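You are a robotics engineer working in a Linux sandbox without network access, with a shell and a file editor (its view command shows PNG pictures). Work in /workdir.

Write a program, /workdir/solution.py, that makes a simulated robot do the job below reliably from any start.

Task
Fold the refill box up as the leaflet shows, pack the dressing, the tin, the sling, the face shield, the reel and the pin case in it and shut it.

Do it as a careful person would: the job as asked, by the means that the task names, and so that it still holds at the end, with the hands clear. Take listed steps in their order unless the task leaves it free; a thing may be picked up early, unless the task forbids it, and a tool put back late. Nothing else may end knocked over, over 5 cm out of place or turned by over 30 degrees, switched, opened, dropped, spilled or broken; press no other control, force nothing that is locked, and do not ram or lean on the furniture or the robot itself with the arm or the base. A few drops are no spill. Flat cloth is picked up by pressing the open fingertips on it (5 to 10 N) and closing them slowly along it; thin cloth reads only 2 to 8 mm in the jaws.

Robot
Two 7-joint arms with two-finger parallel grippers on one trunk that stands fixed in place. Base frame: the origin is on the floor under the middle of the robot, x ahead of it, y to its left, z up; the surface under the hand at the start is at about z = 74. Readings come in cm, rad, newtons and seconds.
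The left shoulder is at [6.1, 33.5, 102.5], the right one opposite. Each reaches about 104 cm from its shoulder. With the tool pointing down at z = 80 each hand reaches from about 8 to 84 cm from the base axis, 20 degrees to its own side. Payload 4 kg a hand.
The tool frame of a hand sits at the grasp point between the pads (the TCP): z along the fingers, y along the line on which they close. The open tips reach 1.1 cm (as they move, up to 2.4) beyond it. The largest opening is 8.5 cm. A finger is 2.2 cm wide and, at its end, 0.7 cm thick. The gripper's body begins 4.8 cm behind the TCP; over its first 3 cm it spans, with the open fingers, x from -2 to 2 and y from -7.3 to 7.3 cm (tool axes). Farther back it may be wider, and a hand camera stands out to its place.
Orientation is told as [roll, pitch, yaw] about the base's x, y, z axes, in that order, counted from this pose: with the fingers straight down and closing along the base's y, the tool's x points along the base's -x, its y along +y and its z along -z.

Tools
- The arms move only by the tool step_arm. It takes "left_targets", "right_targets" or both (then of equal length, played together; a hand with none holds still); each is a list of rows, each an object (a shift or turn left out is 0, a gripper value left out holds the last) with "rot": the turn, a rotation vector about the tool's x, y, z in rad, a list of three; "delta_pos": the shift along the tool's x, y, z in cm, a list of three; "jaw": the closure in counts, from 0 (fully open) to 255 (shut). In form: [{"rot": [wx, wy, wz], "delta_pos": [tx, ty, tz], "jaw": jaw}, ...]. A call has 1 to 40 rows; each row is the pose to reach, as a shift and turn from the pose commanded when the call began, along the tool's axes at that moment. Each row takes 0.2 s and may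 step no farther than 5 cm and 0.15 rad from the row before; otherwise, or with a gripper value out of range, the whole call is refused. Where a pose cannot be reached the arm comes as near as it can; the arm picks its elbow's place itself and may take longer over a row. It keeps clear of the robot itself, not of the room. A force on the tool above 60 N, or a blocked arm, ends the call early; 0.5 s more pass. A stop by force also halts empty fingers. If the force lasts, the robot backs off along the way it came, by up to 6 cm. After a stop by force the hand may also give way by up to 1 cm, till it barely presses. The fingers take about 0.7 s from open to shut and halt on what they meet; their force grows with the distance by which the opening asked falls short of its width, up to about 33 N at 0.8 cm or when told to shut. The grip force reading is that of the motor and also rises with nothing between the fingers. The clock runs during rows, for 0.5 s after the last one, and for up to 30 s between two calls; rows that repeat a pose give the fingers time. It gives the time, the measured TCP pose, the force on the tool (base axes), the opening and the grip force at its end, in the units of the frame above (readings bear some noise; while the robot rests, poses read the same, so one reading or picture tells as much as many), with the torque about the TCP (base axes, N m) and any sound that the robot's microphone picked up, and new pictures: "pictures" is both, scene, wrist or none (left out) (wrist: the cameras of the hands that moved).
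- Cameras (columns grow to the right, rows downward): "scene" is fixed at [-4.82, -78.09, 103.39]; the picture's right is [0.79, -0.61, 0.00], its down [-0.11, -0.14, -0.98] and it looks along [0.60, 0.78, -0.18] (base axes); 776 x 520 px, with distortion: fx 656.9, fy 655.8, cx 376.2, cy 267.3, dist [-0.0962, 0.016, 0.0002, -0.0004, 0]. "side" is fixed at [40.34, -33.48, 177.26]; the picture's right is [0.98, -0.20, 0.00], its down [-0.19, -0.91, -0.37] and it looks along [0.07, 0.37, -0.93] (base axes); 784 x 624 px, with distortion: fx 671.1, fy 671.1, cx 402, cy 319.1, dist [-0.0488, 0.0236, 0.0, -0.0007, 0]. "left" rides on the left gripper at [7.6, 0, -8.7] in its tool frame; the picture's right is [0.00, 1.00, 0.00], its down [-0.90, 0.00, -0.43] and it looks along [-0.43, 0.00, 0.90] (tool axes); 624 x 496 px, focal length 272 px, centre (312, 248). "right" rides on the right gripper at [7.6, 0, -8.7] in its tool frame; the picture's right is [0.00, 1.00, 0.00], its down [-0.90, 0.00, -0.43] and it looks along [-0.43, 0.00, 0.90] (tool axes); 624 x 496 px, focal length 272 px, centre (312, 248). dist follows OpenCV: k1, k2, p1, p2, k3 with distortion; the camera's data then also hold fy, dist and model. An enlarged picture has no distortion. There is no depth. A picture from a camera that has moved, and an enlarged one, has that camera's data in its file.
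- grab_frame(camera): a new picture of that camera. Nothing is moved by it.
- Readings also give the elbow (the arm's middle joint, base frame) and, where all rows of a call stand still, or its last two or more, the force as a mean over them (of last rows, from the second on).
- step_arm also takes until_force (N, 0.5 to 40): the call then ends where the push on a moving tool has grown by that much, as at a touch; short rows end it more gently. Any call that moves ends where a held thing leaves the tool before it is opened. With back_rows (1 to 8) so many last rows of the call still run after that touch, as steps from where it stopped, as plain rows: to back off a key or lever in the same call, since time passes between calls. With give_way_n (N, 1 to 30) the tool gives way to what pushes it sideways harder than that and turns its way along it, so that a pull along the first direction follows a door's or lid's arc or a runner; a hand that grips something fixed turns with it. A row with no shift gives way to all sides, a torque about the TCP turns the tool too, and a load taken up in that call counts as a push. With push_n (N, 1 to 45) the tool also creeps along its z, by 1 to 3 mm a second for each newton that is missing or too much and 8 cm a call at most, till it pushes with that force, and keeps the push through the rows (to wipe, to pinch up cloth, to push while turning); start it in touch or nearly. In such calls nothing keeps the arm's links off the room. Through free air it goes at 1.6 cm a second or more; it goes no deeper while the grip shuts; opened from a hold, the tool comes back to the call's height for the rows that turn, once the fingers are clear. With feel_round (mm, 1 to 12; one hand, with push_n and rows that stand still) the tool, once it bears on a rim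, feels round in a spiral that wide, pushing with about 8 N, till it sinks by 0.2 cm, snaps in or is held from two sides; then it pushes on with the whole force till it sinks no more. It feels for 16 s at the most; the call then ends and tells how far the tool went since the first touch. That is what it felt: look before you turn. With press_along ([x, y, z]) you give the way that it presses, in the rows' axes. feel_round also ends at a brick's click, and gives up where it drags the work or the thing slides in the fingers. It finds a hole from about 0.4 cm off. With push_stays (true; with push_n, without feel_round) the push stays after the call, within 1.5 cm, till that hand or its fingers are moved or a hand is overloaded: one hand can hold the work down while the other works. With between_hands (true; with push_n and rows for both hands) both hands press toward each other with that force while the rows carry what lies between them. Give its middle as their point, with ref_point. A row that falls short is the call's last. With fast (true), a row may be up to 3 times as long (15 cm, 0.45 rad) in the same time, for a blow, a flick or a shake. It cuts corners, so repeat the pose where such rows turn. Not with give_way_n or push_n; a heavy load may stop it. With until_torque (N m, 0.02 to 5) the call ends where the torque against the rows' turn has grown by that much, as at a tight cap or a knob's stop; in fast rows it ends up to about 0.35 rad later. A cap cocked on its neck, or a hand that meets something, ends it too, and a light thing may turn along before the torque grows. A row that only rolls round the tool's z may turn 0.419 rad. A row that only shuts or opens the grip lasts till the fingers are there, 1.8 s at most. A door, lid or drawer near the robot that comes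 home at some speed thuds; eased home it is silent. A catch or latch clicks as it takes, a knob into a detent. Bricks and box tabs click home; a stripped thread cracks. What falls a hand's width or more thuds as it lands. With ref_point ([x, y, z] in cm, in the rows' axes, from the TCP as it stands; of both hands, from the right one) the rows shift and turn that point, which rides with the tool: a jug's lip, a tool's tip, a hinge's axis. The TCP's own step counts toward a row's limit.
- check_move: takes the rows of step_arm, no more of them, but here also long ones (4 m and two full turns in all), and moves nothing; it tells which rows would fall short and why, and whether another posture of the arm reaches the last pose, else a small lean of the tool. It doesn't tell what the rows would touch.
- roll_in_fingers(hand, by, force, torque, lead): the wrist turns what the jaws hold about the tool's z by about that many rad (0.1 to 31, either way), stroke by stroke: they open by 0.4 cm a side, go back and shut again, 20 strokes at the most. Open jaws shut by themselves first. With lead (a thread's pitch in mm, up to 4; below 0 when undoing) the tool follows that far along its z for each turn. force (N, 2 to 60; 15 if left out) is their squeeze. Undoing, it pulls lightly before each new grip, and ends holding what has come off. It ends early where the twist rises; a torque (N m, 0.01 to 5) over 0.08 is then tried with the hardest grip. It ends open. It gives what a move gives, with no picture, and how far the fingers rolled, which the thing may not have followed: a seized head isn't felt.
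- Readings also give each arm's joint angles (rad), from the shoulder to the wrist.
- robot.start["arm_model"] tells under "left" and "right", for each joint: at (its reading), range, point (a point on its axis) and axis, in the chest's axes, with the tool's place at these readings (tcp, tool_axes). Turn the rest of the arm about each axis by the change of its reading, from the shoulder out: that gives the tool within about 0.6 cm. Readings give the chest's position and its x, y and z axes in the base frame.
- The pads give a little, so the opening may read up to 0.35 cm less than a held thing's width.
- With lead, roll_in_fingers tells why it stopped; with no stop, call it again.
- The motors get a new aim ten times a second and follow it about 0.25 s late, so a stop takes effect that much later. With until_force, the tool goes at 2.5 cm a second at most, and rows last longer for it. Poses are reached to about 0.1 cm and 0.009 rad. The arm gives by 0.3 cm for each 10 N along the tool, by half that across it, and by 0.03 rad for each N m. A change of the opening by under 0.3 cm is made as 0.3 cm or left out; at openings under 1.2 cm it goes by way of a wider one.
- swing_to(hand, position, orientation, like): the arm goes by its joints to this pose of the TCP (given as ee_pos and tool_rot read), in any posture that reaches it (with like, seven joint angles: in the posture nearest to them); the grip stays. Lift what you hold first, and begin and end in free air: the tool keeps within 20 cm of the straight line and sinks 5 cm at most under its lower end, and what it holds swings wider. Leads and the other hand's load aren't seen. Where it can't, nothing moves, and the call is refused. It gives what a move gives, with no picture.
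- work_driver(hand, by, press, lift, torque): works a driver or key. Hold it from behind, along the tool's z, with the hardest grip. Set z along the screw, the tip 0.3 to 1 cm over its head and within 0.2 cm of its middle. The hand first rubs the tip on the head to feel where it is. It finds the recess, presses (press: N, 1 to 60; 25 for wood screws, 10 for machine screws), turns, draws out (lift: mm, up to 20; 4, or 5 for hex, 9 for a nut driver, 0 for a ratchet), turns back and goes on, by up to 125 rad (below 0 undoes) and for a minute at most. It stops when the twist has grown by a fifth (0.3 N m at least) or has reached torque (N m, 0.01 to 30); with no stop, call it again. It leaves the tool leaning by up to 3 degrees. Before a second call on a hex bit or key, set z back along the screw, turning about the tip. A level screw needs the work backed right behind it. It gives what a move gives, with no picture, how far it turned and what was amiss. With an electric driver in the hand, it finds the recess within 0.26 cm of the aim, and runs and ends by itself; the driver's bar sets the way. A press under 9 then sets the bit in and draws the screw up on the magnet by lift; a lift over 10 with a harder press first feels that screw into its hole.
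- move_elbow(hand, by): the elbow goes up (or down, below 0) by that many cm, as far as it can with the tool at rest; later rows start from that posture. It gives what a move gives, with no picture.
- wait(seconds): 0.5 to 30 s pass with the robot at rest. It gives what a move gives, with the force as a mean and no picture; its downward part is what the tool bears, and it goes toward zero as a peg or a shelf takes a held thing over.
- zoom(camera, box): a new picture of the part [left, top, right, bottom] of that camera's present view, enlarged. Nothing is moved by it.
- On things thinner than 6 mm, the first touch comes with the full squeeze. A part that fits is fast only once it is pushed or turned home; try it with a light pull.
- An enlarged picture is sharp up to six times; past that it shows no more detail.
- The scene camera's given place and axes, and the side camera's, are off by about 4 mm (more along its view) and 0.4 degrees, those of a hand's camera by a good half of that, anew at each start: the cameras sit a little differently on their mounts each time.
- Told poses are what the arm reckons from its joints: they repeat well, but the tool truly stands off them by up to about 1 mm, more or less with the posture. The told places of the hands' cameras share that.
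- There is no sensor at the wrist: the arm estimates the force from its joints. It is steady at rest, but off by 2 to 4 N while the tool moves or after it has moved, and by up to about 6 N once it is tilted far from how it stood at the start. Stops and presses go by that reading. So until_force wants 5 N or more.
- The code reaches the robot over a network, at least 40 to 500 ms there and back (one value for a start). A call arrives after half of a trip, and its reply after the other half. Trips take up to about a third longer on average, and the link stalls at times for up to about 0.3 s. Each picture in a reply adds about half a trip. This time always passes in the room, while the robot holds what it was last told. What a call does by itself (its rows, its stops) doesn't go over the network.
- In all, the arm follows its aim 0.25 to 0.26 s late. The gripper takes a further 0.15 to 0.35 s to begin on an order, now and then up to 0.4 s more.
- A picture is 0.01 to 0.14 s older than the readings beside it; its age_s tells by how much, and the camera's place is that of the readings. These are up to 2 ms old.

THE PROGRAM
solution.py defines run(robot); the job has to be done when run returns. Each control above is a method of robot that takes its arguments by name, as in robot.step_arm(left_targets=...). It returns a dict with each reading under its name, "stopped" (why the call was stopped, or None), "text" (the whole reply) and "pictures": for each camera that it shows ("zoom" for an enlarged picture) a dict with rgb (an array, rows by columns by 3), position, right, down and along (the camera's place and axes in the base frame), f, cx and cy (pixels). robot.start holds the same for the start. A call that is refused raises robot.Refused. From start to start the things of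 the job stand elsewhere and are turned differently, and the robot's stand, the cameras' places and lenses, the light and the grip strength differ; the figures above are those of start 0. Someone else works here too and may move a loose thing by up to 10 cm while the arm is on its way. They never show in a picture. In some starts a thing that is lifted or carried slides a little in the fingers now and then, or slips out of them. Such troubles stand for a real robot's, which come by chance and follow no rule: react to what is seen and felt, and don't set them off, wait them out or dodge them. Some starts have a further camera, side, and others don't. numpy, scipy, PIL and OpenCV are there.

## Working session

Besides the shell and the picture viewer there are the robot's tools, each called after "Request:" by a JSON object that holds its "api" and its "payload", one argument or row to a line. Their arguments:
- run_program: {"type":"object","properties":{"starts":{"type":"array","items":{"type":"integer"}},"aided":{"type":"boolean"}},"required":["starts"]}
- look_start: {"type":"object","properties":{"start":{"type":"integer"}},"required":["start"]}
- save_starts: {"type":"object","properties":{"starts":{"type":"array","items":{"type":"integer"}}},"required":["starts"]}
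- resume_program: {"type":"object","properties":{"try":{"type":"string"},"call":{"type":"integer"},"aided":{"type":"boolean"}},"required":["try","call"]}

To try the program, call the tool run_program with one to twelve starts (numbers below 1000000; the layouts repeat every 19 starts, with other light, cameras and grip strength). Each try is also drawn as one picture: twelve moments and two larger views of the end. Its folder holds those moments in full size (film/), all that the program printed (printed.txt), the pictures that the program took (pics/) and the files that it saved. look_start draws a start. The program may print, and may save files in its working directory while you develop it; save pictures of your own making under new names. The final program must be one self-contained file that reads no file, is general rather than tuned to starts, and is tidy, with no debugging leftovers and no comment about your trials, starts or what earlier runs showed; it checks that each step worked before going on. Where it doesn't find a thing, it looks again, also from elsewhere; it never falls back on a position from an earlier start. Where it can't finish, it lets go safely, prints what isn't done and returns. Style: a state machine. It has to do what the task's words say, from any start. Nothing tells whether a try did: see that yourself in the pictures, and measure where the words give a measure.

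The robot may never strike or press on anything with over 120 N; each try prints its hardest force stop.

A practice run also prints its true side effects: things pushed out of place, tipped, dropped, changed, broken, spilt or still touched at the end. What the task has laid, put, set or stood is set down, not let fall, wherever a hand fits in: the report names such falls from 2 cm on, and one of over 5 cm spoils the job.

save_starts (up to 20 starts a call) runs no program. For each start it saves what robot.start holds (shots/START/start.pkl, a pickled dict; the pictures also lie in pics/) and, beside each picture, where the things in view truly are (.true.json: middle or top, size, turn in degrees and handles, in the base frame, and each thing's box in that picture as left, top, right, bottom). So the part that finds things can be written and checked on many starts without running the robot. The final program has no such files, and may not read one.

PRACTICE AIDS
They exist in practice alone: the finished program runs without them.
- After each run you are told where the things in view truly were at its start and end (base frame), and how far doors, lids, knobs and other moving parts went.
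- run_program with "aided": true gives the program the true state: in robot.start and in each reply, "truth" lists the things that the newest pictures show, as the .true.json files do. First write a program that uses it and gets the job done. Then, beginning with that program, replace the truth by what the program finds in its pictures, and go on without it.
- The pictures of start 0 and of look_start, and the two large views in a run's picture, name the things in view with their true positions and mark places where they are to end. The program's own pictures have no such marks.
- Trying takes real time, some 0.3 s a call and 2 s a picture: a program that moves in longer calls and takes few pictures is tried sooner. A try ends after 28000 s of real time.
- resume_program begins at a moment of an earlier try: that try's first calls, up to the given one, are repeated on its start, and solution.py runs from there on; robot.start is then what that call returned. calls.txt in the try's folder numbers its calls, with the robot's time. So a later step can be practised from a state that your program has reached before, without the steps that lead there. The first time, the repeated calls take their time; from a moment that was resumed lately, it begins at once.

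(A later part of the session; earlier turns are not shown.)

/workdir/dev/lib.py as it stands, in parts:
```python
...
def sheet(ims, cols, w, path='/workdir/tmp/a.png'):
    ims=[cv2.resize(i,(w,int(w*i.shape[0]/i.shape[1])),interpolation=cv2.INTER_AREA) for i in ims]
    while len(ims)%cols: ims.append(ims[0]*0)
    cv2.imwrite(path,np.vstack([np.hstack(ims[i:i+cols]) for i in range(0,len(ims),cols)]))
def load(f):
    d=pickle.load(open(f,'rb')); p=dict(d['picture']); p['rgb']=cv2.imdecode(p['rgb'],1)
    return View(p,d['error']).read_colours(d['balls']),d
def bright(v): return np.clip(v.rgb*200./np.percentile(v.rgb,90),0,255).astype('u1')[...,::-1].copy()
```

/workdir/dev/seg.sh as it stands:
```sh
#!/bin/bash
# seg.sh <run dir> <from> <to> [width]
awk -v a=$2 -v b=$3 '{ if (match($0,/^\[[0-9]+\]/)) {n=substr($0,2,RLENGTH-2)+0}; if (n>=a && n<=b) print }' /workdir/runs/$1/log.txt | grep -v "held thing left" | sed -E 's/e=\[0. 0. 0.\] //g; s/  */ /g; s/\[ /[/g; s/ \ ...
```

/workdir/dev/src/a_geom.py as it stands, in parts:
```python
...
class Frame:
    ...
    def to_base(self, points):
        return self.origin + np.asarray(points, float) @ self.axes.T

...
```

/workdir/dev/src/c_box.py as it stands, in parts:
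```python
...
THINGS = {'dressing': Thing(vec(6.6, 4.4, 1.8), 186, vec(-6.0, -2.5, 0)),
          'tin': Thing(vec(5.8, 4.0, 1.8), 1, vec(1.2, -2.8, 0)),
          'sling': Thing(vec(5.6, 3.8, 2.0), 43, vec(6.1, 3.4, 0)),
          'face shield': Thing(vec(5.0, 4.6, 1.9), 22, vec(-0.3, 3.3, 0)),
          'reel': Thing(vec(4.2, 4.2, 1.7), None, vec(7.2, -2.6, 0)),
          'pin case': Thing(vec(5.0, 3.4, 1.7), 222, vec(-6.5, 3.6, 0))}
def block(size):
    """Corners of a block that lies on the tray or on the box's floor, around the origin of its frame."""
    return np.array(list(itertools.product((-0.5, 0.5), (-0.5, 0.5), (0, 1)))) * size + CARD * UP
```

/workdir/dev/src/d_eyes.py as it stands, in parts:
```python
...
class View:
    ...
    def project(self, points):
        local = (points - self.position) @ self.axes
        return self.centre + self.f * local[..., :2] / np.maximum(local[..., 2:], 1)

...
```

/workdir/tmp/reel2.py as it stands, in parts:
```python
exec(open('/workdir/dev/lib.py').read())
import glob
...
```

Request:
{"api": "run_program", "payload": {
  "starts": [2,3,4,5,6,7],
  "aided": true
}}

```text
start 2: the program ran to its end; ended at 768 s after 370 calls; force stops 0; side effects: none; picture: runs/069_start2/film.png
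truly, at the start (base frame, cm): refill box middle [49.1, 21.9, 74.1], turned 6.0 degrees; dressing middle [61.6, -15.4, 75.3], turned -74.0 degrees; refill box inside top [49.1, 22.1, 74.3], turned 6.0 degrees; tin middle [59.3, -6.3, 75.3], turned -81.0 degrees; sling middle [53.2, -17.5, 75.4], turned -71.0 degrees; face shield middle [44.9, -19.5, 75.3], turned -79.0 degrees; reel middle [51.0, -8.4, 75.2], turned -78.0 degrees; pin case middle [42.6, -10.4, 75.2], turned -75.0 degrees; refill box front wall middle [50.2, 11.8, 74.1], turned to -0.0 degrees (shut 90.0, open 0.0); refill box left front ear middle [37.2, 10.3, 74.1], turned to -0.0 degrees (shut 90.0, open 0.0); refill box wall top middle [50.5, 9.1, 74.1], turned to -0.0 degrees (shut 90.0, open 0.0); refill box left side middle [36.1, 20.5, 74.1], turned to 0.0 degrees (shut 90.0, open 0.0); refill box inner wall middle [50.8, 6.4, 74.1], turned to -0.0 degrees (shut 90.0, open 0.0); refill tray middle [52.1, -12.9, 74.6], turned -76.0 degrees; refill box back wall middle [48.0, 32.0, 74.1], turned to -0.0 degrees (shut 90.0, open 0.0); refill box left back ear middle [35.0, 30.5, 74.1], turned to 0.0 degrees (shut 90.0, open 0.0)
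truly, at the end (base frame, cm): refill box middle [47.7, 12.7, 74.1], turned 0.0 degrees; dressing middle [41.8, 10.2, 75.2], turned -1.0 degrees; refill box inside top [47.7, 12.9, 74.3], turned 0.0 degrees; tin middle [48.6, 9.7, 75.2], turned 0.0 degrees; sling middle [53.5, 16.0, 75.3], turned 0.0 degrees; face shield middle [47.4, 15.8, 75.2], turned -1.0 degrees; reel middle [54.8, 10.0, 75.1], turned -107.0 degrees; pin case middle [41.2, 16.2, 75.1], turned 0.0 degrees; refill tray middle [52.1, -12.9, 74.6], turned -76.0 degrees; refill box wall top middle [47.6, 5.4, 79.1], turned to 87.3 degrees (shut 90.0, open 0.0); refill box back wall middle [47.7, 20.5, 76.6], turned to 87.5 degrees (shut 90.0, open 0.0); refill box front wall middle [47.6, 5.0, 76.6], turned to 89.4 degrees (shut 90.0, open 0.0); refill box left back ear middle [39.8, 20.1, 76.6], turned to 89.5 degrees (shut 90.0, open 0.0); refill box left front ear middle [39.9, 5.4, 76.6], turned to 89.6 degrees (shut 90.0, open 0.0); refill box inner wall middle [47.6, 5.8, 76.7], turned to 91.9 degrees (shut 90.0, open 0.0); refill box lid flap middle [47.6, 6.2, 76.9], turned to 86.6 degrees (shut 90.0, open 0.0)
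truly, parts that move: refill box front wall turns from 90 (shut) to 0 (open) degrees: -0 at the start, -0 to 90.6 on the way, 89.4 at the end; refill box left front ear turns from 90 (shut) to 0 (open) degrees: -0 at the start, -0 to 172 on the way, 89.6 at the end; refill box wall top turns from 90 (shut) to 0 (open) degrees: -0 at the start, -0 to 89.4 on the way, 87.3 at the end; refill box left side turns from 90 (shut) to 0 (open) degrees: 0 at the start, 0 to 92 on the way, 89.1 at the end; refill box inner wall turns from 90 (shut) to 0 (open) degrees: -0 at the start, -0 to 154.5 on the way, 91.9 at the end; refill box back wall turns from 90 (shut) to 0 (open) degrees: -0 at the start, -0.1 to 90.5 on the way, 87.5 at the end; refill box left back ear turns from 90 (shut) to 0 (open) degrees: 0 at the start, 0 to 172 on the way, 89.5 at the end; refill box right side turns from 90 (shut) to 0 (open) degrees: 0 at the start, 0 to 92 on the way, 89.3 at the end
pick: something lies in the way of the right hand

start 3: the program ran to its end; ended at 728 s after 360 calls; force stops 0; side effects: none; picture: runs/069_start3/film.png
truly, at the start (base frame, cm): refill box middle [36.8, 24.6, 74.1], turned 0.0 degrees; dressing middle [38.8, -25.9, 75.3], turned 143.0 degrees; refill box inside top [36.8, 24.8, 74.3], turned 0.0 degrees; tin middle [46.1, -31.8, 75.3], turned 136.0 degrees; sling middle [44.2, -19.2, 75.4], turned 146.0 degrees; face shield middle [49.6, -12.5, 75.3], turned 138.0 degrees; reel middle [51.5, -25.1, 75.2], turned 139.0 degrees; pin case middle [56.9, -18.4, 75.2], turned 142.0 degrees; refill tray middle [47.9, -22.2, 74.6], turned 141.0 degrees; refill box right front ear middle [50.0, 14.5, 74.1], turned to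 -0.0 degrees (shut 90.0, open 0.0); refill box wall top middle [36.9, 11.7, 74.1], turned to -0.0 degrees (shut 90.0, open 0.0); refill box front wall middle [36.9, 14.5, 74.1], turned to -0.0 degrees (shut 90.0, open 0.0); refill box inner wall middle [37.0, 9.0, 74.1], turned to -0.0 degrees (shut 90.0, open 0.0); refill box right side middle [50.0, 24.7, 74.1], turned to 0.0 degrees (shut 90.0, open 0.0); refill box left front ear middle [23.8, 14.3, 74.1], turned to -0.0 degrees (shut 90.0, open 0.0); refill box right back ear middle [49.9, 34.8, 74.1], turned to 0.0 degrees (shut 90.0, open 0.0)
truly, at the end (base frame, cm): refill box middle [47.5, 12.0, 74.1], turned 0.0 degrees; dressing middle [41.8, 9.4, 75.2], turned 180.0 degrees; refill box inside top [47.5, 12.1, 74.3], turned 0.0 degrees; tin middle [48.5, 9.0, 75.2], turned -180.0 degrees; sling middle [53.3, 15.3, 75.3], turned -180.0 degrees; face shield middle [47.1, 15.1, 75.2], turned 179.0 degrees; reel middle [54.9, 9.2, 75.1], turned 141.0 degrees; pin case middle [41.1, 15.3, 75.1], turned -180.0 degrees; refill tray middle [47.9, -22.2, 74.6], turned 141.0 degrees; refill box wall top middle [47.5, 4.6, 79.1], turned to 87.5 degrees (shut 90.0, open 0.0); refill box back wall middle [47.5, 19.7, 76.6], turned to 87.6 degrees (shut 90.0, open 0.0); refill box front wall middle [47.5, 4.3, 76.6], turned to 89.4 degrees (shut 90.0, open 0.0); refill box left back ear middle [39.6, 19.3, 76.6], turned to 89.6 degrees (shut 90.0, open 0.0); refill box left front ear middle [39.7, 4.6, 76.6], turned to 89.6 degrees (shut 90.0, open 0.0); refill box inner wall middle [47.5, 5.0, 76.7], turned to 92.2 degrees (shut 90.0, open 0.0); refill box lid flap middle [47.5, 5.4, 76.6], turned to 84.9 degrees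 (shut 90.0, open 0.0)
truly, parts that move: refill box right front ear turns from 90 (shut) to 0 (open) degrees: -0 at the start, -0 to 172 on the way, 89.6 at the end; refill box wall top turns from 90 (shut) to 0 (open) degrees: -0 at the start, -0 to 89.9 on the way, 87.5 at the end; refill box front wall turns from 90 (shut) to 0 (open) degrees: -0 at the start, -0 to 90.7 on the way, 89.4 at the end; refill box inner wall turns from 90 (shut) to 0 (open) degrees: -0 at the start, -0 to 154.5 on the way, 92.2 at the end; refill box right side turns from 90 (shut) to 0 (open) degrees: 0 at the start, 0 to 92 on the way, 89.5 at the end; refill box left front ear turns from 90 (shut) to 0 (open) degrees: -0 at the start, -0 to 172 on the way, 89.6 at the end; refill box right back ear turns from 90 (shut) to 0 (open) degrees: 0 at the start, 0 to 172 on the way, 89.6 at the end; refill box left side turns from 90 (shut) to 0 (open) degrees: 0 at the start, 0 to 92 on the way, 89.1 at the end
pick: the reel is not between the fingers

start 4: the program ran to its end; ended at 786 s after 375 calls; force stops 0; side effects: none; picture: runs/069_start4/film.png
truly, at the start (base frame, cm): refill box middle [45.7, 12.1, 74.1], turned -73.0 degrees; dressing middle [43.0, -30.8, 75.3], turned 180.0 degrees; refill box inside top [45.8, 12.2, 74.3], turned -73.0 degrees; tin middle [52.4, -31.1, 75.3], turned 173.0 degrees; sling middle [43.3, -22.2, 75.4], turned -177.0 degrees; face shield middle [43.6, -13.6, 75.3], turned 175.0 degrees; reel middle [52.7, -22.5, 75.2], turned 176.0 degrees; pin case middle [53.0, -13.9, 75.2], turned 179.0 degrees; refill box right side middle [49.4, -0.4, 74.1], turned to 0.0 degrees (shut 90.0, open 0.0); refill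 box right front ear middle [39.6, -3.3, 74.1], turned to -0.0 degrees (shut 90.0, open 0.0); refill box front wall middle [36.0, 9.2, 74.1], turned to -0.0 degrees (shut 90.0, open 0.0); refill box wall top middle [33.3, 8.4, 74.1], turned to -0.0 degrees (shut 90.0, open 0.0); refill box right back ear middle [59.1, 2.5, 74.1], turned to 0.0 degrees (shut 90.0, open 0.0); refill box back wall middle [55.4, 15.1, 74.1], turned to -0.0 degrees (shut 90.0, open 0.0); refill box inner wall middle [30.7, 7.7, 74.1], turned to -0.0 degrees (shut 90.0, open 0.0); refill box left side middle [41.9, 24.7, 74.1], turned to 0.0 degrees (shut 90.0, open 0.0)
truly, at the end (base frame, cm): refill box middle [47.7, 12.1, 74.1], turned 0.0 degrees; dressing middle [41.8, 9.5, 75.2], turned -180.0 degrees; refill box inside top [47.7, 12.2, 74.3], turned 0.0 degrees; tin middle [48.8, 9.3, 75.2], turned -179.0 degrees; sling middle [53.5, 15.5, 75.3], turned -179.0 degrees; face shield middle [47.3, 15.2, 75.2], turned -180.0 degrees; reel middle [54.9, 9.4, 75.1], turned 147.0 degrees; pin case middle [41.1, 15.6, 75.1], turned -179.0 degrees; refill tray middle [48.0, -22.4, 74.6], turned 178.0 degrees; refill box wall top middle [47.7, 4.7, 79.1], turned to 87.2 degrees (shut 90.0, open 0.0); refill box back wall middle [47.6, 19.8, 76.6], turned to 87.5 degrees (shut 90.0, open 0.0); refill box front wall middle [47.7, 4.4, 76.6], turned to 89.4 degrees (shut 90.0, open 0.0); refill box left back ear middle [39.7, 19.3, 76.6], turned to 89.6 degrees (shut 90.0, open 0.0); refill box left front ear middle [40.0, 4.7, 76.6], turned to 89.6 degrees (shut 90.0, open 0.0); refill box inner wall middle [47.7, 5.1, 76.7], turned to 92.0 degrees (shut 90.0, open 0.0); refill box lid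 flap middle [47.7, 5.5, 76.8], turned to 86.4 degrees (shut 90.0, open 0.0)
truly, parts that move: refill box right side turns from 90 (shut) to 0 (open) degrees: 0 at the start, 0 to 92 on the way, 89.3 at the end; refill box right front ear turns from 90 (shut) to 0 (open) degrees: -0 at the start, -0 to 172 on the way, 89.6 at the end; refill box front wall turns from 90 (shut) to 0 (open) degrees: -0 at the start, -0 to 90.6 on the way, 89.4 at the end; refill box wall top turns from 90 (shut) to 0 (open) degrees: -0 at the start, -0 to 89.5 on the way, 87.2 at the end; refill box right back ear turns from 90 (shut) to 0 (open) degrees: 0 at the start, 0 to 172 on the way, 89.6 at the end; refill box back wall turns from 90 (shut) to 0 (open) degrees: -0 at the start, -0.1 to 90.5 on the way, 87.5 at the end; refill box inner wall turns from 90 (shut) to 0 (open) degrees: -0 at the start, -0 to 154.5 on the way, 92 at the end; refill box left side turns from 90 (shut) to 0 (open) degrees: 0 at the start, 0 to 92 on the way, 89 at the end
pick: the right hand was stopped: stopped in row 3 (right hand): the held thing left the tool; the commanded pose is now the measured one

start 5: the program ran to its end; ended at 567 s after 330 calls; force stops 0; side effects: none; picture: runs/069_start5/film.png
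truly, at the start (base frame, cm): refill box middle [46.8, 22.5, 74.1], turned -16.0 degrees; dressing middle [50.6, -3.7, 75.3], turned -14.0 degrees; refill box inside top [46.8, 22.7, 74.3], turned -16.0 degrees; tin middle [41.5, -1.1, 75.3], turned -21.0 degrees; sling middle [48.3, -12.0, 75.4], turned -11.0 degrees; face shield middle [45.9, -20.2, 75.3], turned -19.0 degrees; reel middle [39.2, -9.4, 75.2], turned -18.0 degrees; pin case middle [36.9, -17.7, 75.2], turned -15.0 degrees; refill box right side middle [59.4, 19.0, 74.1], turned to 0.0 degrees (shut 90.0, open 0.0); refill box front wall middle [44.0, 12.8, 74.1], turned to -0.0 degrees (shut 90.0, open 0.0); refill box right front ear middle [56.6, 9.1, 74.1], turned to -0.0 degrees (shut 90.0, open 0.0); refill box wall top middle [43.3, 10.1, 74.1], turned to -0.0 degrees (shut 90.0, open 0.0); refill tray middle [43.7, -10.7, 74.6], turned -16.0 degrees; refill box back wall middle [49.5, 32.3, 74.1], turned to -0.0 degrees (shut 90.0, open 0.0); refill box inner wall middle [42.5, 7.4, 74.1], turned to -0.0 degrees (shut 90.0, open 0.0); refill box right back ear middle [62.1, 28.7, 74.1], turned to 0.0 degrees (shut 90.0, open 0.0)
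truly, at the end (base frame, cm): refill box middle [47.9, 17.9, 74.1], turned 0.0 degrees; dressing middle [48.6, -6.8, 75.3], turned -11.0 degrees; refill box inside top [47.9, 18.0, 74.3], turned 0.0 degrees; tin middle [41.5, -1.1, 75.3], turned -21.0 degrees; sling middle [48.2, -12.0, 75.4], turned -10.0 degrees; face shield middle [45.9, -20.2, 75.3], turned -19.0 degrees; reel middle [39.2, -9.4, 75.2], turned -18.0 degrees; pin case middle [36.9, -17.7, 75.2], turned -15.0 degrees; refill box lid flap middle [48.1, 40.9, 87.7], turned to 51.0 degrees (shut 90.0, open 0.0); refill box left lid wing middle [38.0, 34.4, 83.1], turned to 94.0 degrees (shut 90.0, open 0.0); refill tray middle [43.7, -10.7, 74.6], turned -16.0 degrees; refill box lid middle [48.1, 35.2, 81.4], turned to 0.2 degrees (shut 90.0, open 0.0); refill box wall top middle [47.9, 10.5, 79.1], turned to 87.8 degrees (shut 90.0, open 0.0); refill box right lid wing middle [58.1, 34.2, 83.1], turned to 94.2 degrees (shut 90.0, open 0.0); refill box front wall middle [47.9, 10.2, 76.6], turned to 89.4 degrees (shut 90.0, open 0.0); refill box inner wall middle [47.9, 10.9, 76.7], turned to 91.4 degrees (shut 90.0, open 0.0)
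truly, parts that move: refill box right side turns from 90 (shut) to 0 (open) degrees: 0 at the start, 0 to 92 on the way, 89.1 at the end; refill box front wall turns from 90 (shut) to 0 (open) degrees: -0 at the start, -0 to 90.7 on the way, 89.4 at the end; refill box right front ear turns from 90 (shut) to 0 (open) degrees: -0 at the start, -0 to 172 on the way, 89.6 at the end; refill box wall top turns from 90 (shut) to 0 (open) degrees: -0 at the start, -0 to 89.7 on the way, 87.8 at the end; refill box back wall turns from 90 (shut) to 0 (open) degrees: -0 at the start, -0.1 to 36.8 on the way, 36.8 at the end; refill box inner wall turns from 90 (shut) to 0 (open) degrees: -0 at the start, -0 to 154.3 on the way, 91.4 at the end; refill box right back ear turns from 90 (shut) to 0 (open) degrees: 0 at the start, 0 to 172 on the way, 88.3 at the end; refill box left front ear turns from 90 (shut) to 0 (open) degrees: -0 at the start, -0 to 172 on the way, 89.6 at the end
pick: something lies in the way of the right hand
pick: something lies in the way of the right hand
pick: something lies in the way of the right hand
pick: something lies in the way of the right hand
pick: something lies in the way of the right hand
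pick: something lies in the way of the right hand

start 6: the program ran to its end; ended at 242 s after 138 calls; force stops 0; side effects: none; picture: runs/069_start6/film.png
truly, at the start (base frame, cm): refill box middle [59.9, 40.0, 74.1], turned 1.0 degrees; dressing middle [43.3, -9.2, 75.3], turned 142.0 degrees; refill box inside top [59.9, 40.2, 74.3], turned 1.0 degrees; tin middle [50.4, -15.2, 75.3], turned 135.0 degrees; sling middle [48.8, -2.6, 75.4], turned 145.0 degrees; face shield middle [54.3, 4.0, 75.3], turned 137.0 degrees; reel middle [56.0, -8.7, 75.2], turned 138.0 degrees; pin case middle [61.5, -2.1, 75.2], turned 141.0 degrees; refill tray middle [52.4, -5.6, 74.6], turned 140.0 degrees; refill box left front ear middle [47.1, 29.5, 74.1], turned to -0.0 degrees (shut 90.0, open 0.0); refill box inner wall middle [60.3, 24.4, 74.1], turned to -0.0 degrees (shut 90.0, open 0.0); refill box wall top middle [60.2, 27.1, 74.1], turned to -0.0 degrees (shut 90.0, open 0.0); refill box front wall middle [60.2, 29.9, 74.1], turned to -0.0 degrees (shut 90.0, open 0.0); refill box left side middle [46.8, 39.8, 74.1], turned to 0.0 degrees (shut 90.0, open 0.0)
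truly, at the end (base frame, cm): refill box middle [58.5, 32.3, 74.2], turned 1.0 degrees; dressing middle [43.3, -9.2, 75.3], turned 142.0 degrees; refill box inside top [58.5, 32.4, 74.3], turned 1.0 degrees; tin middle [50.4, -15.2, 75.3], turned 135.0 degrees; sling middle [48.8, -2.6, 75.4], turned 145.0 degrees; face shield middle [54.3, 4.0, 75.3], turned 137.0 degrees; reel middle [56.0, -8.7, 75.2], turned 138.0 degrees; pin case middle [61.5, -2.1, 75.2], turned 141.0 degrees; refill box right back ear middle [71.5, 39.8, 76.9], turned to 88.1 degrees (shut 90.0, open 0.0); refill box back wall middle [58.4, 42.4, 74.2], turned to -0.0 degrees (shut 90.0, open 0.0); refill box right side middle [71.6, 32.4, 74.2], turned to 0.0 degrees (shut 90.0, open 0.0); refill box right front ear middle [71.7, 25.0, 77.1], turned to 88.2 degrees (shut 90.0, open 0.0); refill box left back ear middle [45.3, 39.5, 76.9], turned to 88.1 degrees (shut 90.0, open 0.0); refill box lid middle [58.3, 52.0, 74.1], turned to 0.0 degrees (shut 90.0, open 0.0); refill box front wall middle [58.6, 22.1, 74.2], turned to 0.0 degrees (shut 90.0, open 0.0); refill box right lid wing middle [70.3, 52.5, 74.2], turned to 0.0 degrees (shut 90.0, open 0.0)
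truly, parts that move: refill box left front ear turns from 90 (shut) to 0 (open) degrees: -0 at the start, -0 to 0.1 on the way, 0.1 at the end; refill box inner wall turns from 90 (shut) to 0 (open) degrees: -0 at the start, -0 to -0 on the way, -0 at the end; refill box wall top turns from 90 (shut) to 0 (open) degrees: -0 at the start, -0 to -0 on the way, 0 at the end; refill box front wall turns from 90 (shut) to 0 (open) degrees: -0 at the start, -0 to -0 on the way, 0 at the end; refill box left side turns from 90 (shut) to 0 (open) degrees: 0 at the start, 0 to 0.1 on the way, 0 at the end; refill box right front ear turns from 90 (shut) to 0 (open) degrees: -0 at the start, -0 to 172 on the way, 88.2 at the end; refill box right side turns from 90 (shut) to 0 (open) degrees: 0 at the start, 0 to 0 on the way, 0 at the end; refill box right lid wing turns from 90 (shut) to 0 (open) degrees: 0 at the start, 0 to 0 on the way, 0 at the end
crease_ears: no free way for the right hand
crease_ears: no free way for the right hand
crease_ears: no free way for the right hand
crease_ears: no free way for the right hand
crease_ears: no free way for the right hand
crease_ears: no free way for the right hand
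Not done: folding the box up, packing the dressing, packing the tin, packing the sling, packing the face shield, packing the reel, packing the pin case, shutting the box

start 7: the program ran to its end; ended at 670 s after 362 calls; force stops 0; side effects: none; picture: runs/069_start7/film.png
truly, at the start (base frame, cm): refill box middle [49.8, 19.3, 74.1], turned -73.0 degrees; dressing middle [40.7, -9.7, 75.3], turned 88.0 degrees; refill box inside top [49.9, 19.4, 74.3], turned -73.0 degrees; tin middle [40.1, -19.1, 75.3], turned 81.0 degrees; sling middle [49.3, -10.3, 75.4], turned 91.0 degrees; face shield middle [57.9, -10.9, 75.3], turned 83.0 degrees; reel middle [48.7, -19.7, 75.2], turned 84.0 degrees; pin case middle [57.2, -20.3, 75.2], turned 87.0 degrees; refill box back wall middle [59.4, 22.3, 74.1], turned to -0.0 degrees (shut 90.0, open 0.0); refill box left side middle [45.9, 31.9, 74.1], turned to 0.0 degrees (shut 90.0, open 0.0); refill box front wall middle [40.1, 16.4, 74.1], turned to -0.0 degrees (shut 90.0, open 0.0); refill box wall top middle [37.4, 15.5, 74.1], turned to -0.0 degrees (shut 90.0, open 0.0); refill box left back ear middle [55.5, 34.8, 74.1], turned to 0.0 degrees (shut 90.0, open 0.0); refill box left front ear middle [36.1, 28.8, 74.1], turned to -0.0 degrees (shut 90.0, open 0.0); refill box right side middle [53.6, 6.8, 74.1], turned to 0.0 degrees (shut 90.0, open 0.0); refill tray middle [49.0, -15.0, 74.6], turned 86.0 degrees
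truly, at the end (base frame, cm): refill box middle [48.1, 12.0, 74.1], turned 0.0 degrees; dressing middle [42.5, 9.4, 75.2], turned 0.0 degrees; refill box inside top [48.1, 12.2, 74.3], turned 0.0 degrees; tin middle [49.7, 9.1, 75.2], turned 1.0 degrees; sling middle [54.4, 15.4, 75.3], turned -179.0 degrees; face shield middle [47.8, 15.2, 75.2], turned 0.0 degrees; reel middle [55.4, 9.5, 75.1], turned 83.0 degrees; pin case middle [41.9, 15.6, 75.1], turned 0.0 degrees; refill tray middle [49.0, -15.0, 74.6], turned 86.0 degrees; refill box wall top middle [48.2, 4.6, 79.1], turned to 87.4 degrees (shut 90.0, open 0.0); refill box back wall middle [48.1, 19.8, 76.6], turned to 87.5 degrees (shut 90.0, open 0.0); refill box front wall middle [48.2, 4.3, 76.6], turned to 89.4 degrees (shut 90.0, open 0.0); refill box left front ear middle [40.4, 4.6, 76.6], turned to 89.6 degrees (shut 90.0, open 0.0); refill box left back ear middle [40.1, 19.3, 76.6], turned to 89.6 degrees (shut 90.0, open 0.0); refill box inner wall middle [48.2, 5.0, 76.7], turned to 91.8 degrees (shut 90.0, open 0.0); refill box lid flap middle [48.2, 5.5, 76.9], turned to 86.5 degrees (shut 90.0, open 0.0)
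truly, parts that move: refill box back wall turns from 90 (shut) to 0 (open) degrees: -0 at the start, -0.1 to 90.5 on the way, 87.5 at the end; refill box left side turns from 90 (shut) to 0 (open) degrees: 0 at the start, 0 to 92 on the way, 89.1 at the end; refill box front wall turns from 90 (shut) to 0 (open) degrees: -0 at the start, -0 to 90.6 on the way, 89.4 at the end; refill box wall top turns from 90 (shut) to 0 (open) degrees: -0 at the start, -0 to 89.7 on the way, 87.4 at the end; refill box left back ear turns from 90 (shut) to 0 (open) degrees: 0 at the start, 0 to 172 on the way, 89.6 at the end; refill box left front ear turns from 90 (shut) to 0 (open) degrees: -0 at the start, -0 to 172 on the way, 89.6 at the end; refill box right side turns from 90 (shut) to 0 (open) degrees: 0 at the start, 0 to 92 on the way, 89.3 at the end; refill box right back ear turns from 90 (shut) to 0 (open) degrees: 0 at the start, 0 to 172 on the way, 89.6 at the end
```

```bash
cd /workdir && dev/g.sh
```

```text
== runs/069_start2
[87] STATE raise_front_wall t=177 IW=85 WT=9 box=47.4,19.6,-1 
[137] STATE roll_inner_wall t=277 FW=90 IW=82 LS=78 RS=92 WT=8 box=47.4,20.1,0 
[143] STATE press_tabs t=291 FW=91 IW=123 LS=88 RS=92 WT=57 box=47.4,20.1,1 
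[157] STATE bring_box t=316 FW=89 IW=91 LS=89 RS=89 WT=88 box=47.1,20.3,3 
[278] TROUBLE pick: something lies in the way of the right hand 
[278] STATE recover t=568 FW=89 LF=51 WT=88 box=47.7,12.8,0 
[289] THINGS tin=0. -25.7 -85.2
[343] STATE tip_lid t=699 FW=89 IW=92 LF=51 WT=88 box=47.7,12.7,0 
[351] STATE tuck_flap t=726 BW=90 FW=89 IW=92 L=62 LF=51 WT=88 box=47.7,12.7,0 
[365] STATE check_lid t=754 BW=88 FW=89 IW=92 L=93 LF=87 WT=87 box=47.7,12.7,0 
[370] STATE end t=768 BW=88 FW=89 IW=92 LF=87 WT=87 box=47.7,12.7,0 
== runs/069_start3
[85] STATE raise_front_wall t=172 IW=85 WT=10 box=46.8,17.0,-1 
[135] STATE roll_inner_wall t=268 FW=90 IW=82 LS=78 RS=92 WT=9 box=46.9,17.4,0 
[141] STATE press_tabs t=281 FW=91 IW=125 LS=87 RS=92 WT=53 box=46.9,17.4,0 
[156] STATE bring_box t=307 FW=89 IW=91 LS=89 RS=89 WT=88 box=46.4,17.6,2 
[221] LOOK [47.6 11.87 0.25] err [0. -0.63 -0.75] 0.98 863 back wall=37(-0) 
[286] TROUBLE pick: the reel is not between the fingers 
[286] STATE recover t=575 FW=89 L=3 LF=50 WT=88 box=47.6,12.1,0 
[333] STATE tip_lid t=661 FW=89 IW=91 L=3 LF=50 RS=89 WT=88 box=47.6,11.9,0 
[341] STATE tuck_flap t=686 BW=90 FW=89 IW=91 L=59 LF=50 WT=88 box=47.6,11.1,0 
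[355] STATE check_lid t=714 BW=88 FW=89 IW=92 L=94 LF=85 WT=88 box=47.5,12.0,0 
[360] STATE end t=728 BW=88 FW=89 IW=92 LF=85 WT=88 box=47.5,12.0,0 
== runs/069_start4
[99] STATE raise_front_wall t=217 IW=85 WT=9 box=47.4,16.6,0 
[149] STATE roll_inner_wall t=313 FW=90 IW=82 LS=78 RS=92 WT=8 box=47.5,16.9,0 
[155] STATE press_tabs t=326 FW=91 IW=124 LS=87 RS=92 WT=56 box=47.5,16.9,1 
[170] STATE bring_box t=352 FW=89 IW=91 LS=89 RS=89 WT=88 box=47.1,17.1,4 
[259] TROUBLE pick: the right hand was stopped: stopped in row 3 (right hand): the held thing left the tool; the commanded pose is now the measured one 
[259] STATE recover t=546 BW=37 L=2 LF=51 box=47.7,12.3,1 
[312] THINGS face=-0. -0.1 88.2
[347] STATE tip_lid t=716 BW=36 L=1 LF=51 RS=89 WT=87 box=47.7,12.1,1 
[356] STATE tuck_flap t=745 BW=90 FW=89 IW=92 L=62 LF=51 WT=87 box=47.7,12.0,0 
[370] STATE check_lid t=773 BW=88 FW=89 IW=92 L=93 LF=86 WT=87 box=47.7,12.1,0 
[375] STATE end t=786 BW=88 FW=89 IW=92 LF=86 WT=87 box=47.7,12.1,0 
== runs/069_start5
[87] STATE raise_front_wall t=156 IW=84 WT=11 box=47.1,25.5,-1 
[136] STATE roll_inner_wall t=239 FW=90 IW=80 LS=78 RS=92 WT=9 box=47.1,25.9,-1 
[142] STATE press_tabs t=250 FW=91 IW=124 LS=87 RS=92 WT=54 box=47.1,25.9,-1 
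[157] STATE bring_box t=274 FW=89 IW=91 LS=89 RS=89 WT=88 box=46.7,26.1,3 
[237] TROUBLE pick: something lies in the way of the right hand 
[237] STATE recover t=425 FW=89 IW=91 LF=51 WT=88 box=47.9,17.9,0 
[257] TROUBLE pick: something lies in the way of the right hand 
[257] STATE recover t=456 FW=89 IW=91 LF=51 WT=88 box=47.9,17.9,0 
[275] TROUBLE pick: something lies in the way of the right hand 
[275] STATE recover t=483 FW=89 IW=91 LF=51 WT=88 box=47.9,17.9,0 
[293] TROUBLE pick: something lies in the way of the right hand 
[293] STATE recover t=510 FW=89 IW=91 LF=51 WT=88 box=47.9,17.9,0 
[311] TROUBLE pick: something lies in the way of the right hand 
[311] STATE recover t=536 FW=89 IW=91 LF=51 WT=88 box=47.9,17.9,0 
[329] TROUBLE pick: something lies in the way of the right hand 
[330]  File "solution.py", line 1581, in drive 
[330]  File "solution.py", line 839, in step 
[330]  File "solution.py", line 1478, in give_up 
[330] TypeError: can't multiply sequence by non-int of type 'numpy.bool' 
[330] [330] EXC t=567 |l e=[0. 0. -0.01] F=[0.2 -0.9 0.2] w=8.52 g=0 z=21.90 |r e=[0. 0.09 -0.02] F=[1.2 -0.1 -0.6] w=7.32 g=0 z=15.43 FW=89 IW=91 LLW=94 LF=51 RLW=94 WT=88 box
== runs/069_start6
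[65] TROUBLE crease_ears: no free way for the right hand 
[65] STATE recover t=112 box=58.5,32.4,1 
[79] TROUBLE crease_ears: no free way for the right hand 
[79] STATE recover t=137 box=58.5,32.4,1 
[93] TROUBLE crease_ears: no free way for the right hand 
[93] STATE recover t=162 box=58.5,32.4,1 
[107] TROUBLE crease_ears: no free way for the right hand 
[107] STATE recover t=188 box=58.5,32.3,1 
[121] TROUBLE crease_ears: no free way for the right hand 
[121] STATE recover t=212 box=58.5,32.3,1 
[135] TROUBLE crease_ears: no free way for the right hand 
[138] TROUBLE Not done: folding the box up, packing the dressing, packing the tin, packing the sling, packing the face shield, packing the reel, packing the pin case, shutting 
[138] STATE end t=242 box=58.5,32.3,1 
== runs/069_start7
[98] STATE raise_front_wall t=178 IW=84 WT=8 box=49.5,16.5,-1 
[148] STATE roll_inner_wall t=264 FW=90 IW=82 LS=78 RS=92 WT=7 box=49.8,16.8,0 
[154] STATE press_tabs t=278 FW=91 IW=123 LS=88 RS=92 WT=56 box=49.8,16.8,0 
[169] STATE bring_box t=304 FW=89 IW=91 LS=89 RS=89 WT=88 box=49.5,17.1,3 
[334] STATE tip_lid t=608 FW=89 IW=91 LS=89 LF=51 WT=88 box=48.1,12.1,1 
[343] STATE tuck_flap t=634 BW=90 FW=89 IW=92 L=62 LF=51 WT=88 box=48.1,12.1,1 
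[357] STATE check_lid t=658 BW=88 FW=89 IW=92 L=93 LF=86 WT=87 box=48.1,12.0,0 
[362] STATE end t=670 BW=88 FW=89 IW=92 LF=86 WT=87 box=48.1,12.0,0 
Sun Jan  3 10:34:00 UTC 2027
```

```bash
cd /workdir && dev/seg.sh 069_start5 224 237 170; echo; dev/seg.sh 069_start2 268 278 170; echo; dev/seg.sh 069_start3 278 298 170; echo; dev/seg.sh 069_start4 250 274 170; ls runs/069_start6/noway*
```

```text
[224] step/raise_back_wall |l e=[0. -0.06 -0.05] F=[-0.5 -0.8 1.9] w=8.52 z=27.32 FW=89 IW=91 LS=89 LF=51 RS=89 WT=88 box=47.9,17.9,0
[225] LOOK [48.05 17.85 -0.56] err [0.15 -0.05 -0.56] 0.99 846 back wall=37(-0)
[226] let_go/release |r e=[0.11 0.21 -0.01] F=[2.1 1.2 1.3] w=4.04 z=8.14 FW=89 IW=91 LS=89 LF=51 RS=89 WT=88 box=47.9,17.9,0
[226] STATE pick FW=89 IW=91 LS=89 LF=51 RS=89 WT=88 box=47.9,17.9,0
[227] travel/travel |r e=[0.02 0.01 0.07] F=[1.4 1.7 -1.4] w=8.52 z=20.24 FW=89 LF=51 WT=88 box=47.9,17.9,0
[228] THINGS dres=[0.2 0.1 0.4] tin=[0.1 -0. -1.8] slin=[0.2 -0.1 -0.1] face=[0.2 -0.3 0.8] reel=[-0.1 -0.1 0.] pin =[-0. -0.2 -0.2]
[229] travel/travel |r e=[-0.08 -0.05 0.02] F=[1.1 0. 0.2] w=8.52 z=13.21 FW=89 IW=91 LF=51 WT=88 box=47.9,17.9,0
[230] THINGS dres=[0.1 -0.1 1.3] tin=[0. -0.1 0.5] face=[0.1 -0.4 -0.1] reel=[0.1 -0.1 0.] pin =[-0. -0.2 1.2]
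[231] step/pick |r e=[-0.05 0. -0.01] F=[0.5 1.5 0.5] w=6.12 z=3.61 FW=89 IW=91 LF=51 WT=88 box=47.9,17.9,0
[232] feel/shift |r F=[2.1 0.9 2.6] w=6.16 z=2.21 FW=89 IW=91 LF=51 WT=88 box=47.9,17.9,0
[233] settle/shift |r e=[0.06 -0.09 0.04] F=[1.9 0.5 -0.4] w=6.12 z=2.54 FW=89 IW=91 LF=51 WT=88 box=47.9,17.9,0
[234] feel/shift |r F=[2.1 0.3 1.7] w=6.16 z=2.22 FW=89 IW=91 LF=51 WT=88 box=47.9,17.9,0
[235] settle/shift |r e=[-0.02 -0.03 0.] F=[2.5 0.6 -1.1] w=6.12 z=2.51 FW=89 IW=91 LF=51 WT=88 box=47.9,17.9,0
[236] feel/shift |r F=[2.4 0.1 2.] w=6.16 z=2.18 FW=89 IW=91 LF=51 WT=88 box=47.9,17.9,0
[237] settle/shift |r e=[-0.01 -0.01 0.03] F=[2.1 0.2 -0.5] w=6.12 z=2.50 FW=89 IW=91 LF=51 WT=88 box=47.9,17.9,0
TROUBLE pick: something lies in the way of the right hand
[237] STATE recover FW=89 IW=91 LF=51 WT=88 box=47.9,17.9,0

[268] step/put |r e=[-0.06 -0.01 0.02] F=[0. 1.2 -0.2] w=8.51 z=14.15 BW=37 LF=51 RS=89 WT=88 box=47.7,12.8,0
[269] LOOK [47.63 12.52 0.69] err [-0.07 -0.28 0.69] 1.00 749
[269] THINGS slin=[0.1 -0. 1.]
[269] STATE pick BW=37 LF=51 RS=89 WT=88 box=47.7,12.8,0
[270] travel/travel |r e=[-0.01 -0. 0.03] F=[-1.8 0.4 -0.1] w=8.51 z=13.21 FW=89 LF=51 WT=88 box=47.7,12.8,0
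[271] THINGS face=[-0.1 -0.1 -0.6]
[272] step/pick |r e=[-0.05 0.04 0.04] F=[-1.9 1.7 0.7] w=6.31 z=3.71 FW=89 LF=51 WT=88 box=47.7,12.8,0
[273] feel/shift |r F=[-2. 1. 0.6] w=6.31 z=2.26 FW=89 LF=51 WT=88 box=47.7,12.8,0
[274] settle/shift |r e=[-0.05 0.02 -0.05] F=[-1.3 1.3 -0.7] w=6.31 z=2.51 FW=89 LF=51 WT=88 box=47.7,12.8,0
[275] feel/shift |r F=[-2. 1.3 1.5] w=6.31 z=2.26 FW=89 LF=51 WT=88 box=47.7,12.8,0
[276] settle/shift |r e=[0.01 0.05 -0.08] F=[-1.5 2.2 -0.6] w=6.31 z=2.47 FW=89 LF=51 WT=88 box=47.7,12.8,0
[277] feel/shift |r F=[-1.5 0.1 0.4] w=6.31 z=2.28 FW=89 LF=51 WT=88 box=47.7,12.8,0
[278] settle/shift |r e=[0.01 0.02 0.04] F=[-1.5 0.4 0.4] w=6.31 z=2.62 FW=89 LF=51 WT=88 box=47.7,12.8,0
TROUBLE pick: something lies in the way of the right hand
[278] STATE recover FW=89 LF=51 WT=88 box=47.7,12.8,0

[278] step/put |r e=[0.01 0. 0.] F=[-2.1 0.3 2.3] w=5.33 z=1.04 BW=36 FW=89 IW=91 LS=89 RS=89 WT=88 box=47.6,12.1,0
[279] step/put |r e=[0.01 -0.13 0.07] F=[-1.2 2.5 -0.4] w=8.52 z=14.03 BW=36 FW=89 IW=91 L=3 LF=50 WT=88 box=47.6,12.1,0
[280] LOOK [47.63 11.8 -0.38] err [0.03 -0.3 -0.38] 0.99 965
[280] THINGS dres=[0.1 -0.1 -0.2] tin=[0.2 -0.1 0.2] face=[0.1 -0.1 -1.2]
[280] STATE pick BW=36 FW=89 IW=91 L=3 LF=50 WT=88 box=47.6,12.1,0
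[281] travel/travel |r e=[-0.11 -0.21 -0.16] F=[-0.2 2. 2.] w=8.52 z=13.01 BW=36 L=3 LF=50 WT=88 box=47.6,12.1,0
[282] THINGS reel=[0. -0.1 0.]
[283] step/pick |r e=[0.04 -0.12 -0.15] F=[-1.6 3.9 0.] w=5.92 z=3.41 FW=89 L=3 LF=50 WT=88 box=47.6,12.1,0
[284] feel/shift |r e=[-0.05 -0.14 -0.23] F=[-0.3 3.5 0.8] w=5.92 z=1.13 FW=89 L=3 LF=50 WT=88 box=47.6,12.1,0
[285] step/pick |r e=[-0.04 -0.15 -0.2] F=[-0.2 3.5 0.8] w=4.39 z=0.89 FW=89 L=3 LF=50 WT=88 box=47.6,12.1,0
[286] step/pick |r e=[-0.01 -0.02 -0.19] F=[-1.2 3. 1.3] w=3.92 z=0.83 FW=89 L=3 LF=50 WT=88 box=47.6,12.1,0
TROUBLE pick: the reel is not between the fingers
[286] STATE recover FW=89 L=3 LF=50 WT=88 box=47.6,12.1,0
[287] recover/clear_hands |r e=[-0.02 0.01 0.04] F=[-1.6 1.4 -0.9] w=5.12 z=14.94 BW=36 L=3 LF=50 box=47.6,12.1,0
[288] travel/travel |r e=[-0.05 0.03 0.07] F=[-1.1 1.4 0.8] w=8.52 z=21.97 FW=89 L=3 LF=50 WT=88 box=47.6,12.1,0
[289] travel/travel |l e=[-0.04 -0.11 0.03] F=[-0.9 0.7 -1.7] w=8.52 z=22.93 L=3 LF=50 RS=89 WT=88 box=47.6,12.1,0
[291] travel/travel |l e=[-0.03 0.03 -0.05] F=[-0.2 0. -0.5] w=8.52 z=22.84 BW=36 L=3 LF=50 box=47.6,12.1,0
[293] travel/travel |l e=[-0.04 0.13 -0.03] F=[-0.4 -0.3 -1.2] w=8.52 z=22.86 FW=89 IW=91 LS=89 WT=88 box=47.6,12.1,0
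[294] LOOK [47.63 11.8 0.25] err [0.03 -0.3 0.25] 0.99 2483 back wall=34(36) lid=4(3)
[294] STATE pick FW=89 IW=91 LS=89 WT=88 box=47.6,12.1,0
[295] travel/travel |l e=[0.04 0.05 0.05] F=[-1. -0.2 -0.9] w=8.52 z=21.94 BW=36 FW=89 L=3 LF=50 WT=88 box=47.6,12.1,0
[296] travel/travel |r e=[-0.03 -0.02 -0.04] F=[-1.4 3.8 -0.1] w=8.52 z=20.15 BW=36 L=3 LF=50 box=47.6,12.1,0
[297] THINGS reel=[0. -0.1 0.]
[298] travel/travel |r e=[-0.04 -0.03 0.03] F=[-0.9 1.9 2.] w=8.52 z=13.22 FW=89 IW=91 L=3 LF=50 WT=88 box=47.6,12.1,0

[250] step/put |r e=[0.02 -0.02 0.01] F=[-0.8 -0.1 1.3] w=5.13 z=1.09 BW=37 FW=89 IW=92 LS=89 WT=88 box=47.7,12.3,1
[251] step/put |r e=[-0.04 0. -0.1] F=[-2.2 0.2 -0.2] w=8.51 z=13.95 BW=37 FW=89 IW=92 LS=89 LF=51 WT=88 box=47.7,12.3,1
[252] LOOK [47.78 12.12 0.69] err [0.08 -0.18 -0.31] 1.00 797
[252] THINGS dres=[0.2 -0.1 -0.4]
[252] STATE pick BW=37 FW=89 IW=92 LS=89 LF=51 WT=88 box=47.7,12.3,1
[253] travel/travel |r e=[0.01 0.07 -0.02] F=[-2.2 0.8 0.1] w=8.51 z=13.16 BW=37 L=2 LF=51 box=47.7,12.3,1
[254] THINGS tin=[0.1 -0.1 0.6] slin=[-0.1 0. -0.1] face=[-0. -0. -0.] reel=[-0.1 -0.1 0.] pin =[0. -0. -2.9]
[255] step/pick |r e=[0.06 -0.07 0.04] F=[-0.4 0.9 0.3] w=5.72 z=3.57 BW=37 L=2 LF=51 box=47.7,12.3,1
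[256] feel/shift |r e=[0.02 0.02 -0.01] F=[-0.4 0.3 2.3] w=5.72 z=1.32 BW=37 L=2 LF=51 box=47.7,12.3,1
[257] step/pick |r e=[0.01 0. 0.] F=[-0.5 0.4 2.4] w=4.20 z=1.07 BW=37 L=2 LF=51 box=47.7,12.3,1
[258] step/pick |r e=[0.01 0. 0.01] F=[-0.5 0.3 2.5] w=4.00 g=18 z=1.05 BW=37 L=2 LF=51 box=47.7,12.3,1
[259] pick/shift |r F=[-1.8 -0.7 0.8] w=3.63 z=7.21 BW=37 L=2 LF=51 box=47.7,12.3,1
[259] STATE recover BW=37 L=2 LF=51 box=47.7,12.3,1
[260] recover/clear_hands |r e=[-0.01 0. -0.07] F=[-2.5 -0.4 0.7] w=4.84 z=14.80 BW=37 L=2 LF=51 box=47.7,12.3,1
[261] travel/travel |r e=[0. 0.12 -0.02] F=[-0.1 0.3 0.3] w=8.51 z=21.85 FW=89 L=2 LF=51 WT=88 box=47.7,12.3,1
[262] travel/travel |l e=[0.02 0.11 0.08] F=[-0.1 -0.2 -0.3] w=8.51 z=22.97 L=2 LF=51 RS=89 WT=88 box=47.7,12.3,1
[264] travel/travel |l e=[-0.02 0.11 0.02] F=[1.4 -1.4 0.2] w=8.51 z=22.91 BW=37 L=2 LF=51 box=47.7,12.3,1
[266] travel/travel |l e=[-0.03 0.08 0.05] F=[0.2 0.1 0.6] w=8.51 z=22.93 FW=89 IW=92 LS=89 WT=88 box=47.7,12.3,1
[267] LOOK [47.68 12.22 0.69] err [-0.02 -0.08 -0.31] 0.99 2547 back wall=36(37) lid=2(2)
[267] STATE pick FW=89 IW=92 LS=89 WT=88 box=47.7,12.3,1
[268] travel/travel |l e=[0.01 0.03 0.02] F=[0.2 -0.5 0.] w=8.51 z=21.91 BW=37 FW=89 L=2 LF=51 WT=88 box=47.7,12.3,1
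[269] travel/travel |r e=[-0.02 0.02 -0.04] F=[-1.2 0.9 1.2] w=8.51 z=20.14 BW=37 L=2 LF=51 box=47.7,12.3,1
[270] THINGS tin=[0.3 -0.2 -1.7] slin=[-0. -0.1 0.7] face=[-0. 0. 0.6] reel=[0. -0.2 0.] pin =[0.1 -0. 2.5]
[271] travel/travel |r e=[-0.03 0.03 -0.05] F=[-0.1 -0.2 -0.2] w=8.51 z=13.12 BW=37 L=2 LF=51 box=47.7,12.3,1
[272] THINGS tin=[0.2 -0.1 0.4] slin=[-0. -0. 0.1] reel=[-0. -0.2 0.] pin =[0.1 -0.1 -2.]
[273] step/pick |r e=[0.04 0.05 0.04] F=[0.3 0.9 0.3] w=5.72 z=3.57 BW=37 L=2 LF=51 box=47.7,12.3,1
[274] feel/shift |r e=[0.03 0.07 -0.02] F=[-1.5 0.3 0.8] w=5.72 z=1.31 BW=37 L=2 LF=51 box=47.7,12.3,1
runs/069_start6/noway065.pkl
runs/069_start6/noway079.pkl
runs/069_start6/noway093.pkl
runs/069_start6/noway107.pkl
runs/069_start6/noway121.pkl
runs/069_start6/noway135.pkl
```

```bash
cd /workdir && grep THINGS runs/069_start2/log.txt | sed -n 8,14p | cut -c1-200; cat > tmp/it.py <<'E'
exec(open('/workdir/dev/lib.py').read())
ims=[]
for f in sys.argv[1:]:
    v,d=load(f); a=bright(v)
    for n,t in THINGS.items():
        fr,q=(find_reel if t.hue is None else find_block)(v,t)
        if fr and q>.5:
            px=v.project(fr.to_base(block(t.size))); cv2.polylines(a,[cv2.convexHull(px.astype(np.int32))],True,(0,0,255) if q>.8 else (255,0,0),1); cv2.putText(a,'%s %.2f'%(n[:4],q),tuple(px.min(0).astype(int)),0,.45,(255,255,255),1)
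    cv2.putText(a,f[5:],(3,14),0,.6,(0,0,255),1); ims.append(a[:380])
sheet(ims,2,624)
E
python3 tmp/it.py runs/069_start5/v228.pkl runs/069_start5/v230.pkl runs/069_start2/v289.pkl runs/069_start4/v312.pkl
```

```text
[269] THINGS slin=[ 0.1 -0.   1. ]
[271] THINGS face=[-0.1 -0.1 -0.6]
[289] THINGS tin=[  0.  -25.7 -85.2]
[291] THINGS face=[0.3 0.1 1.7] reel=[-0.  0.  0.] pin =[ 0.1 -0.   0.1]
[293] THINGS face=[ 0.1 -0.1  0. ] reel=[-0.   0.1  0. ] pin =[ 0.  -0.  -0.3]
[305] THINGS dres=[ 0.1 -0.1 -0.2] face=[ 0.  -0.1 -1. ]
[307] THINGS reel=[0.  0.1 0. ] pin =[ 0.1 -0.  -0.4]
```

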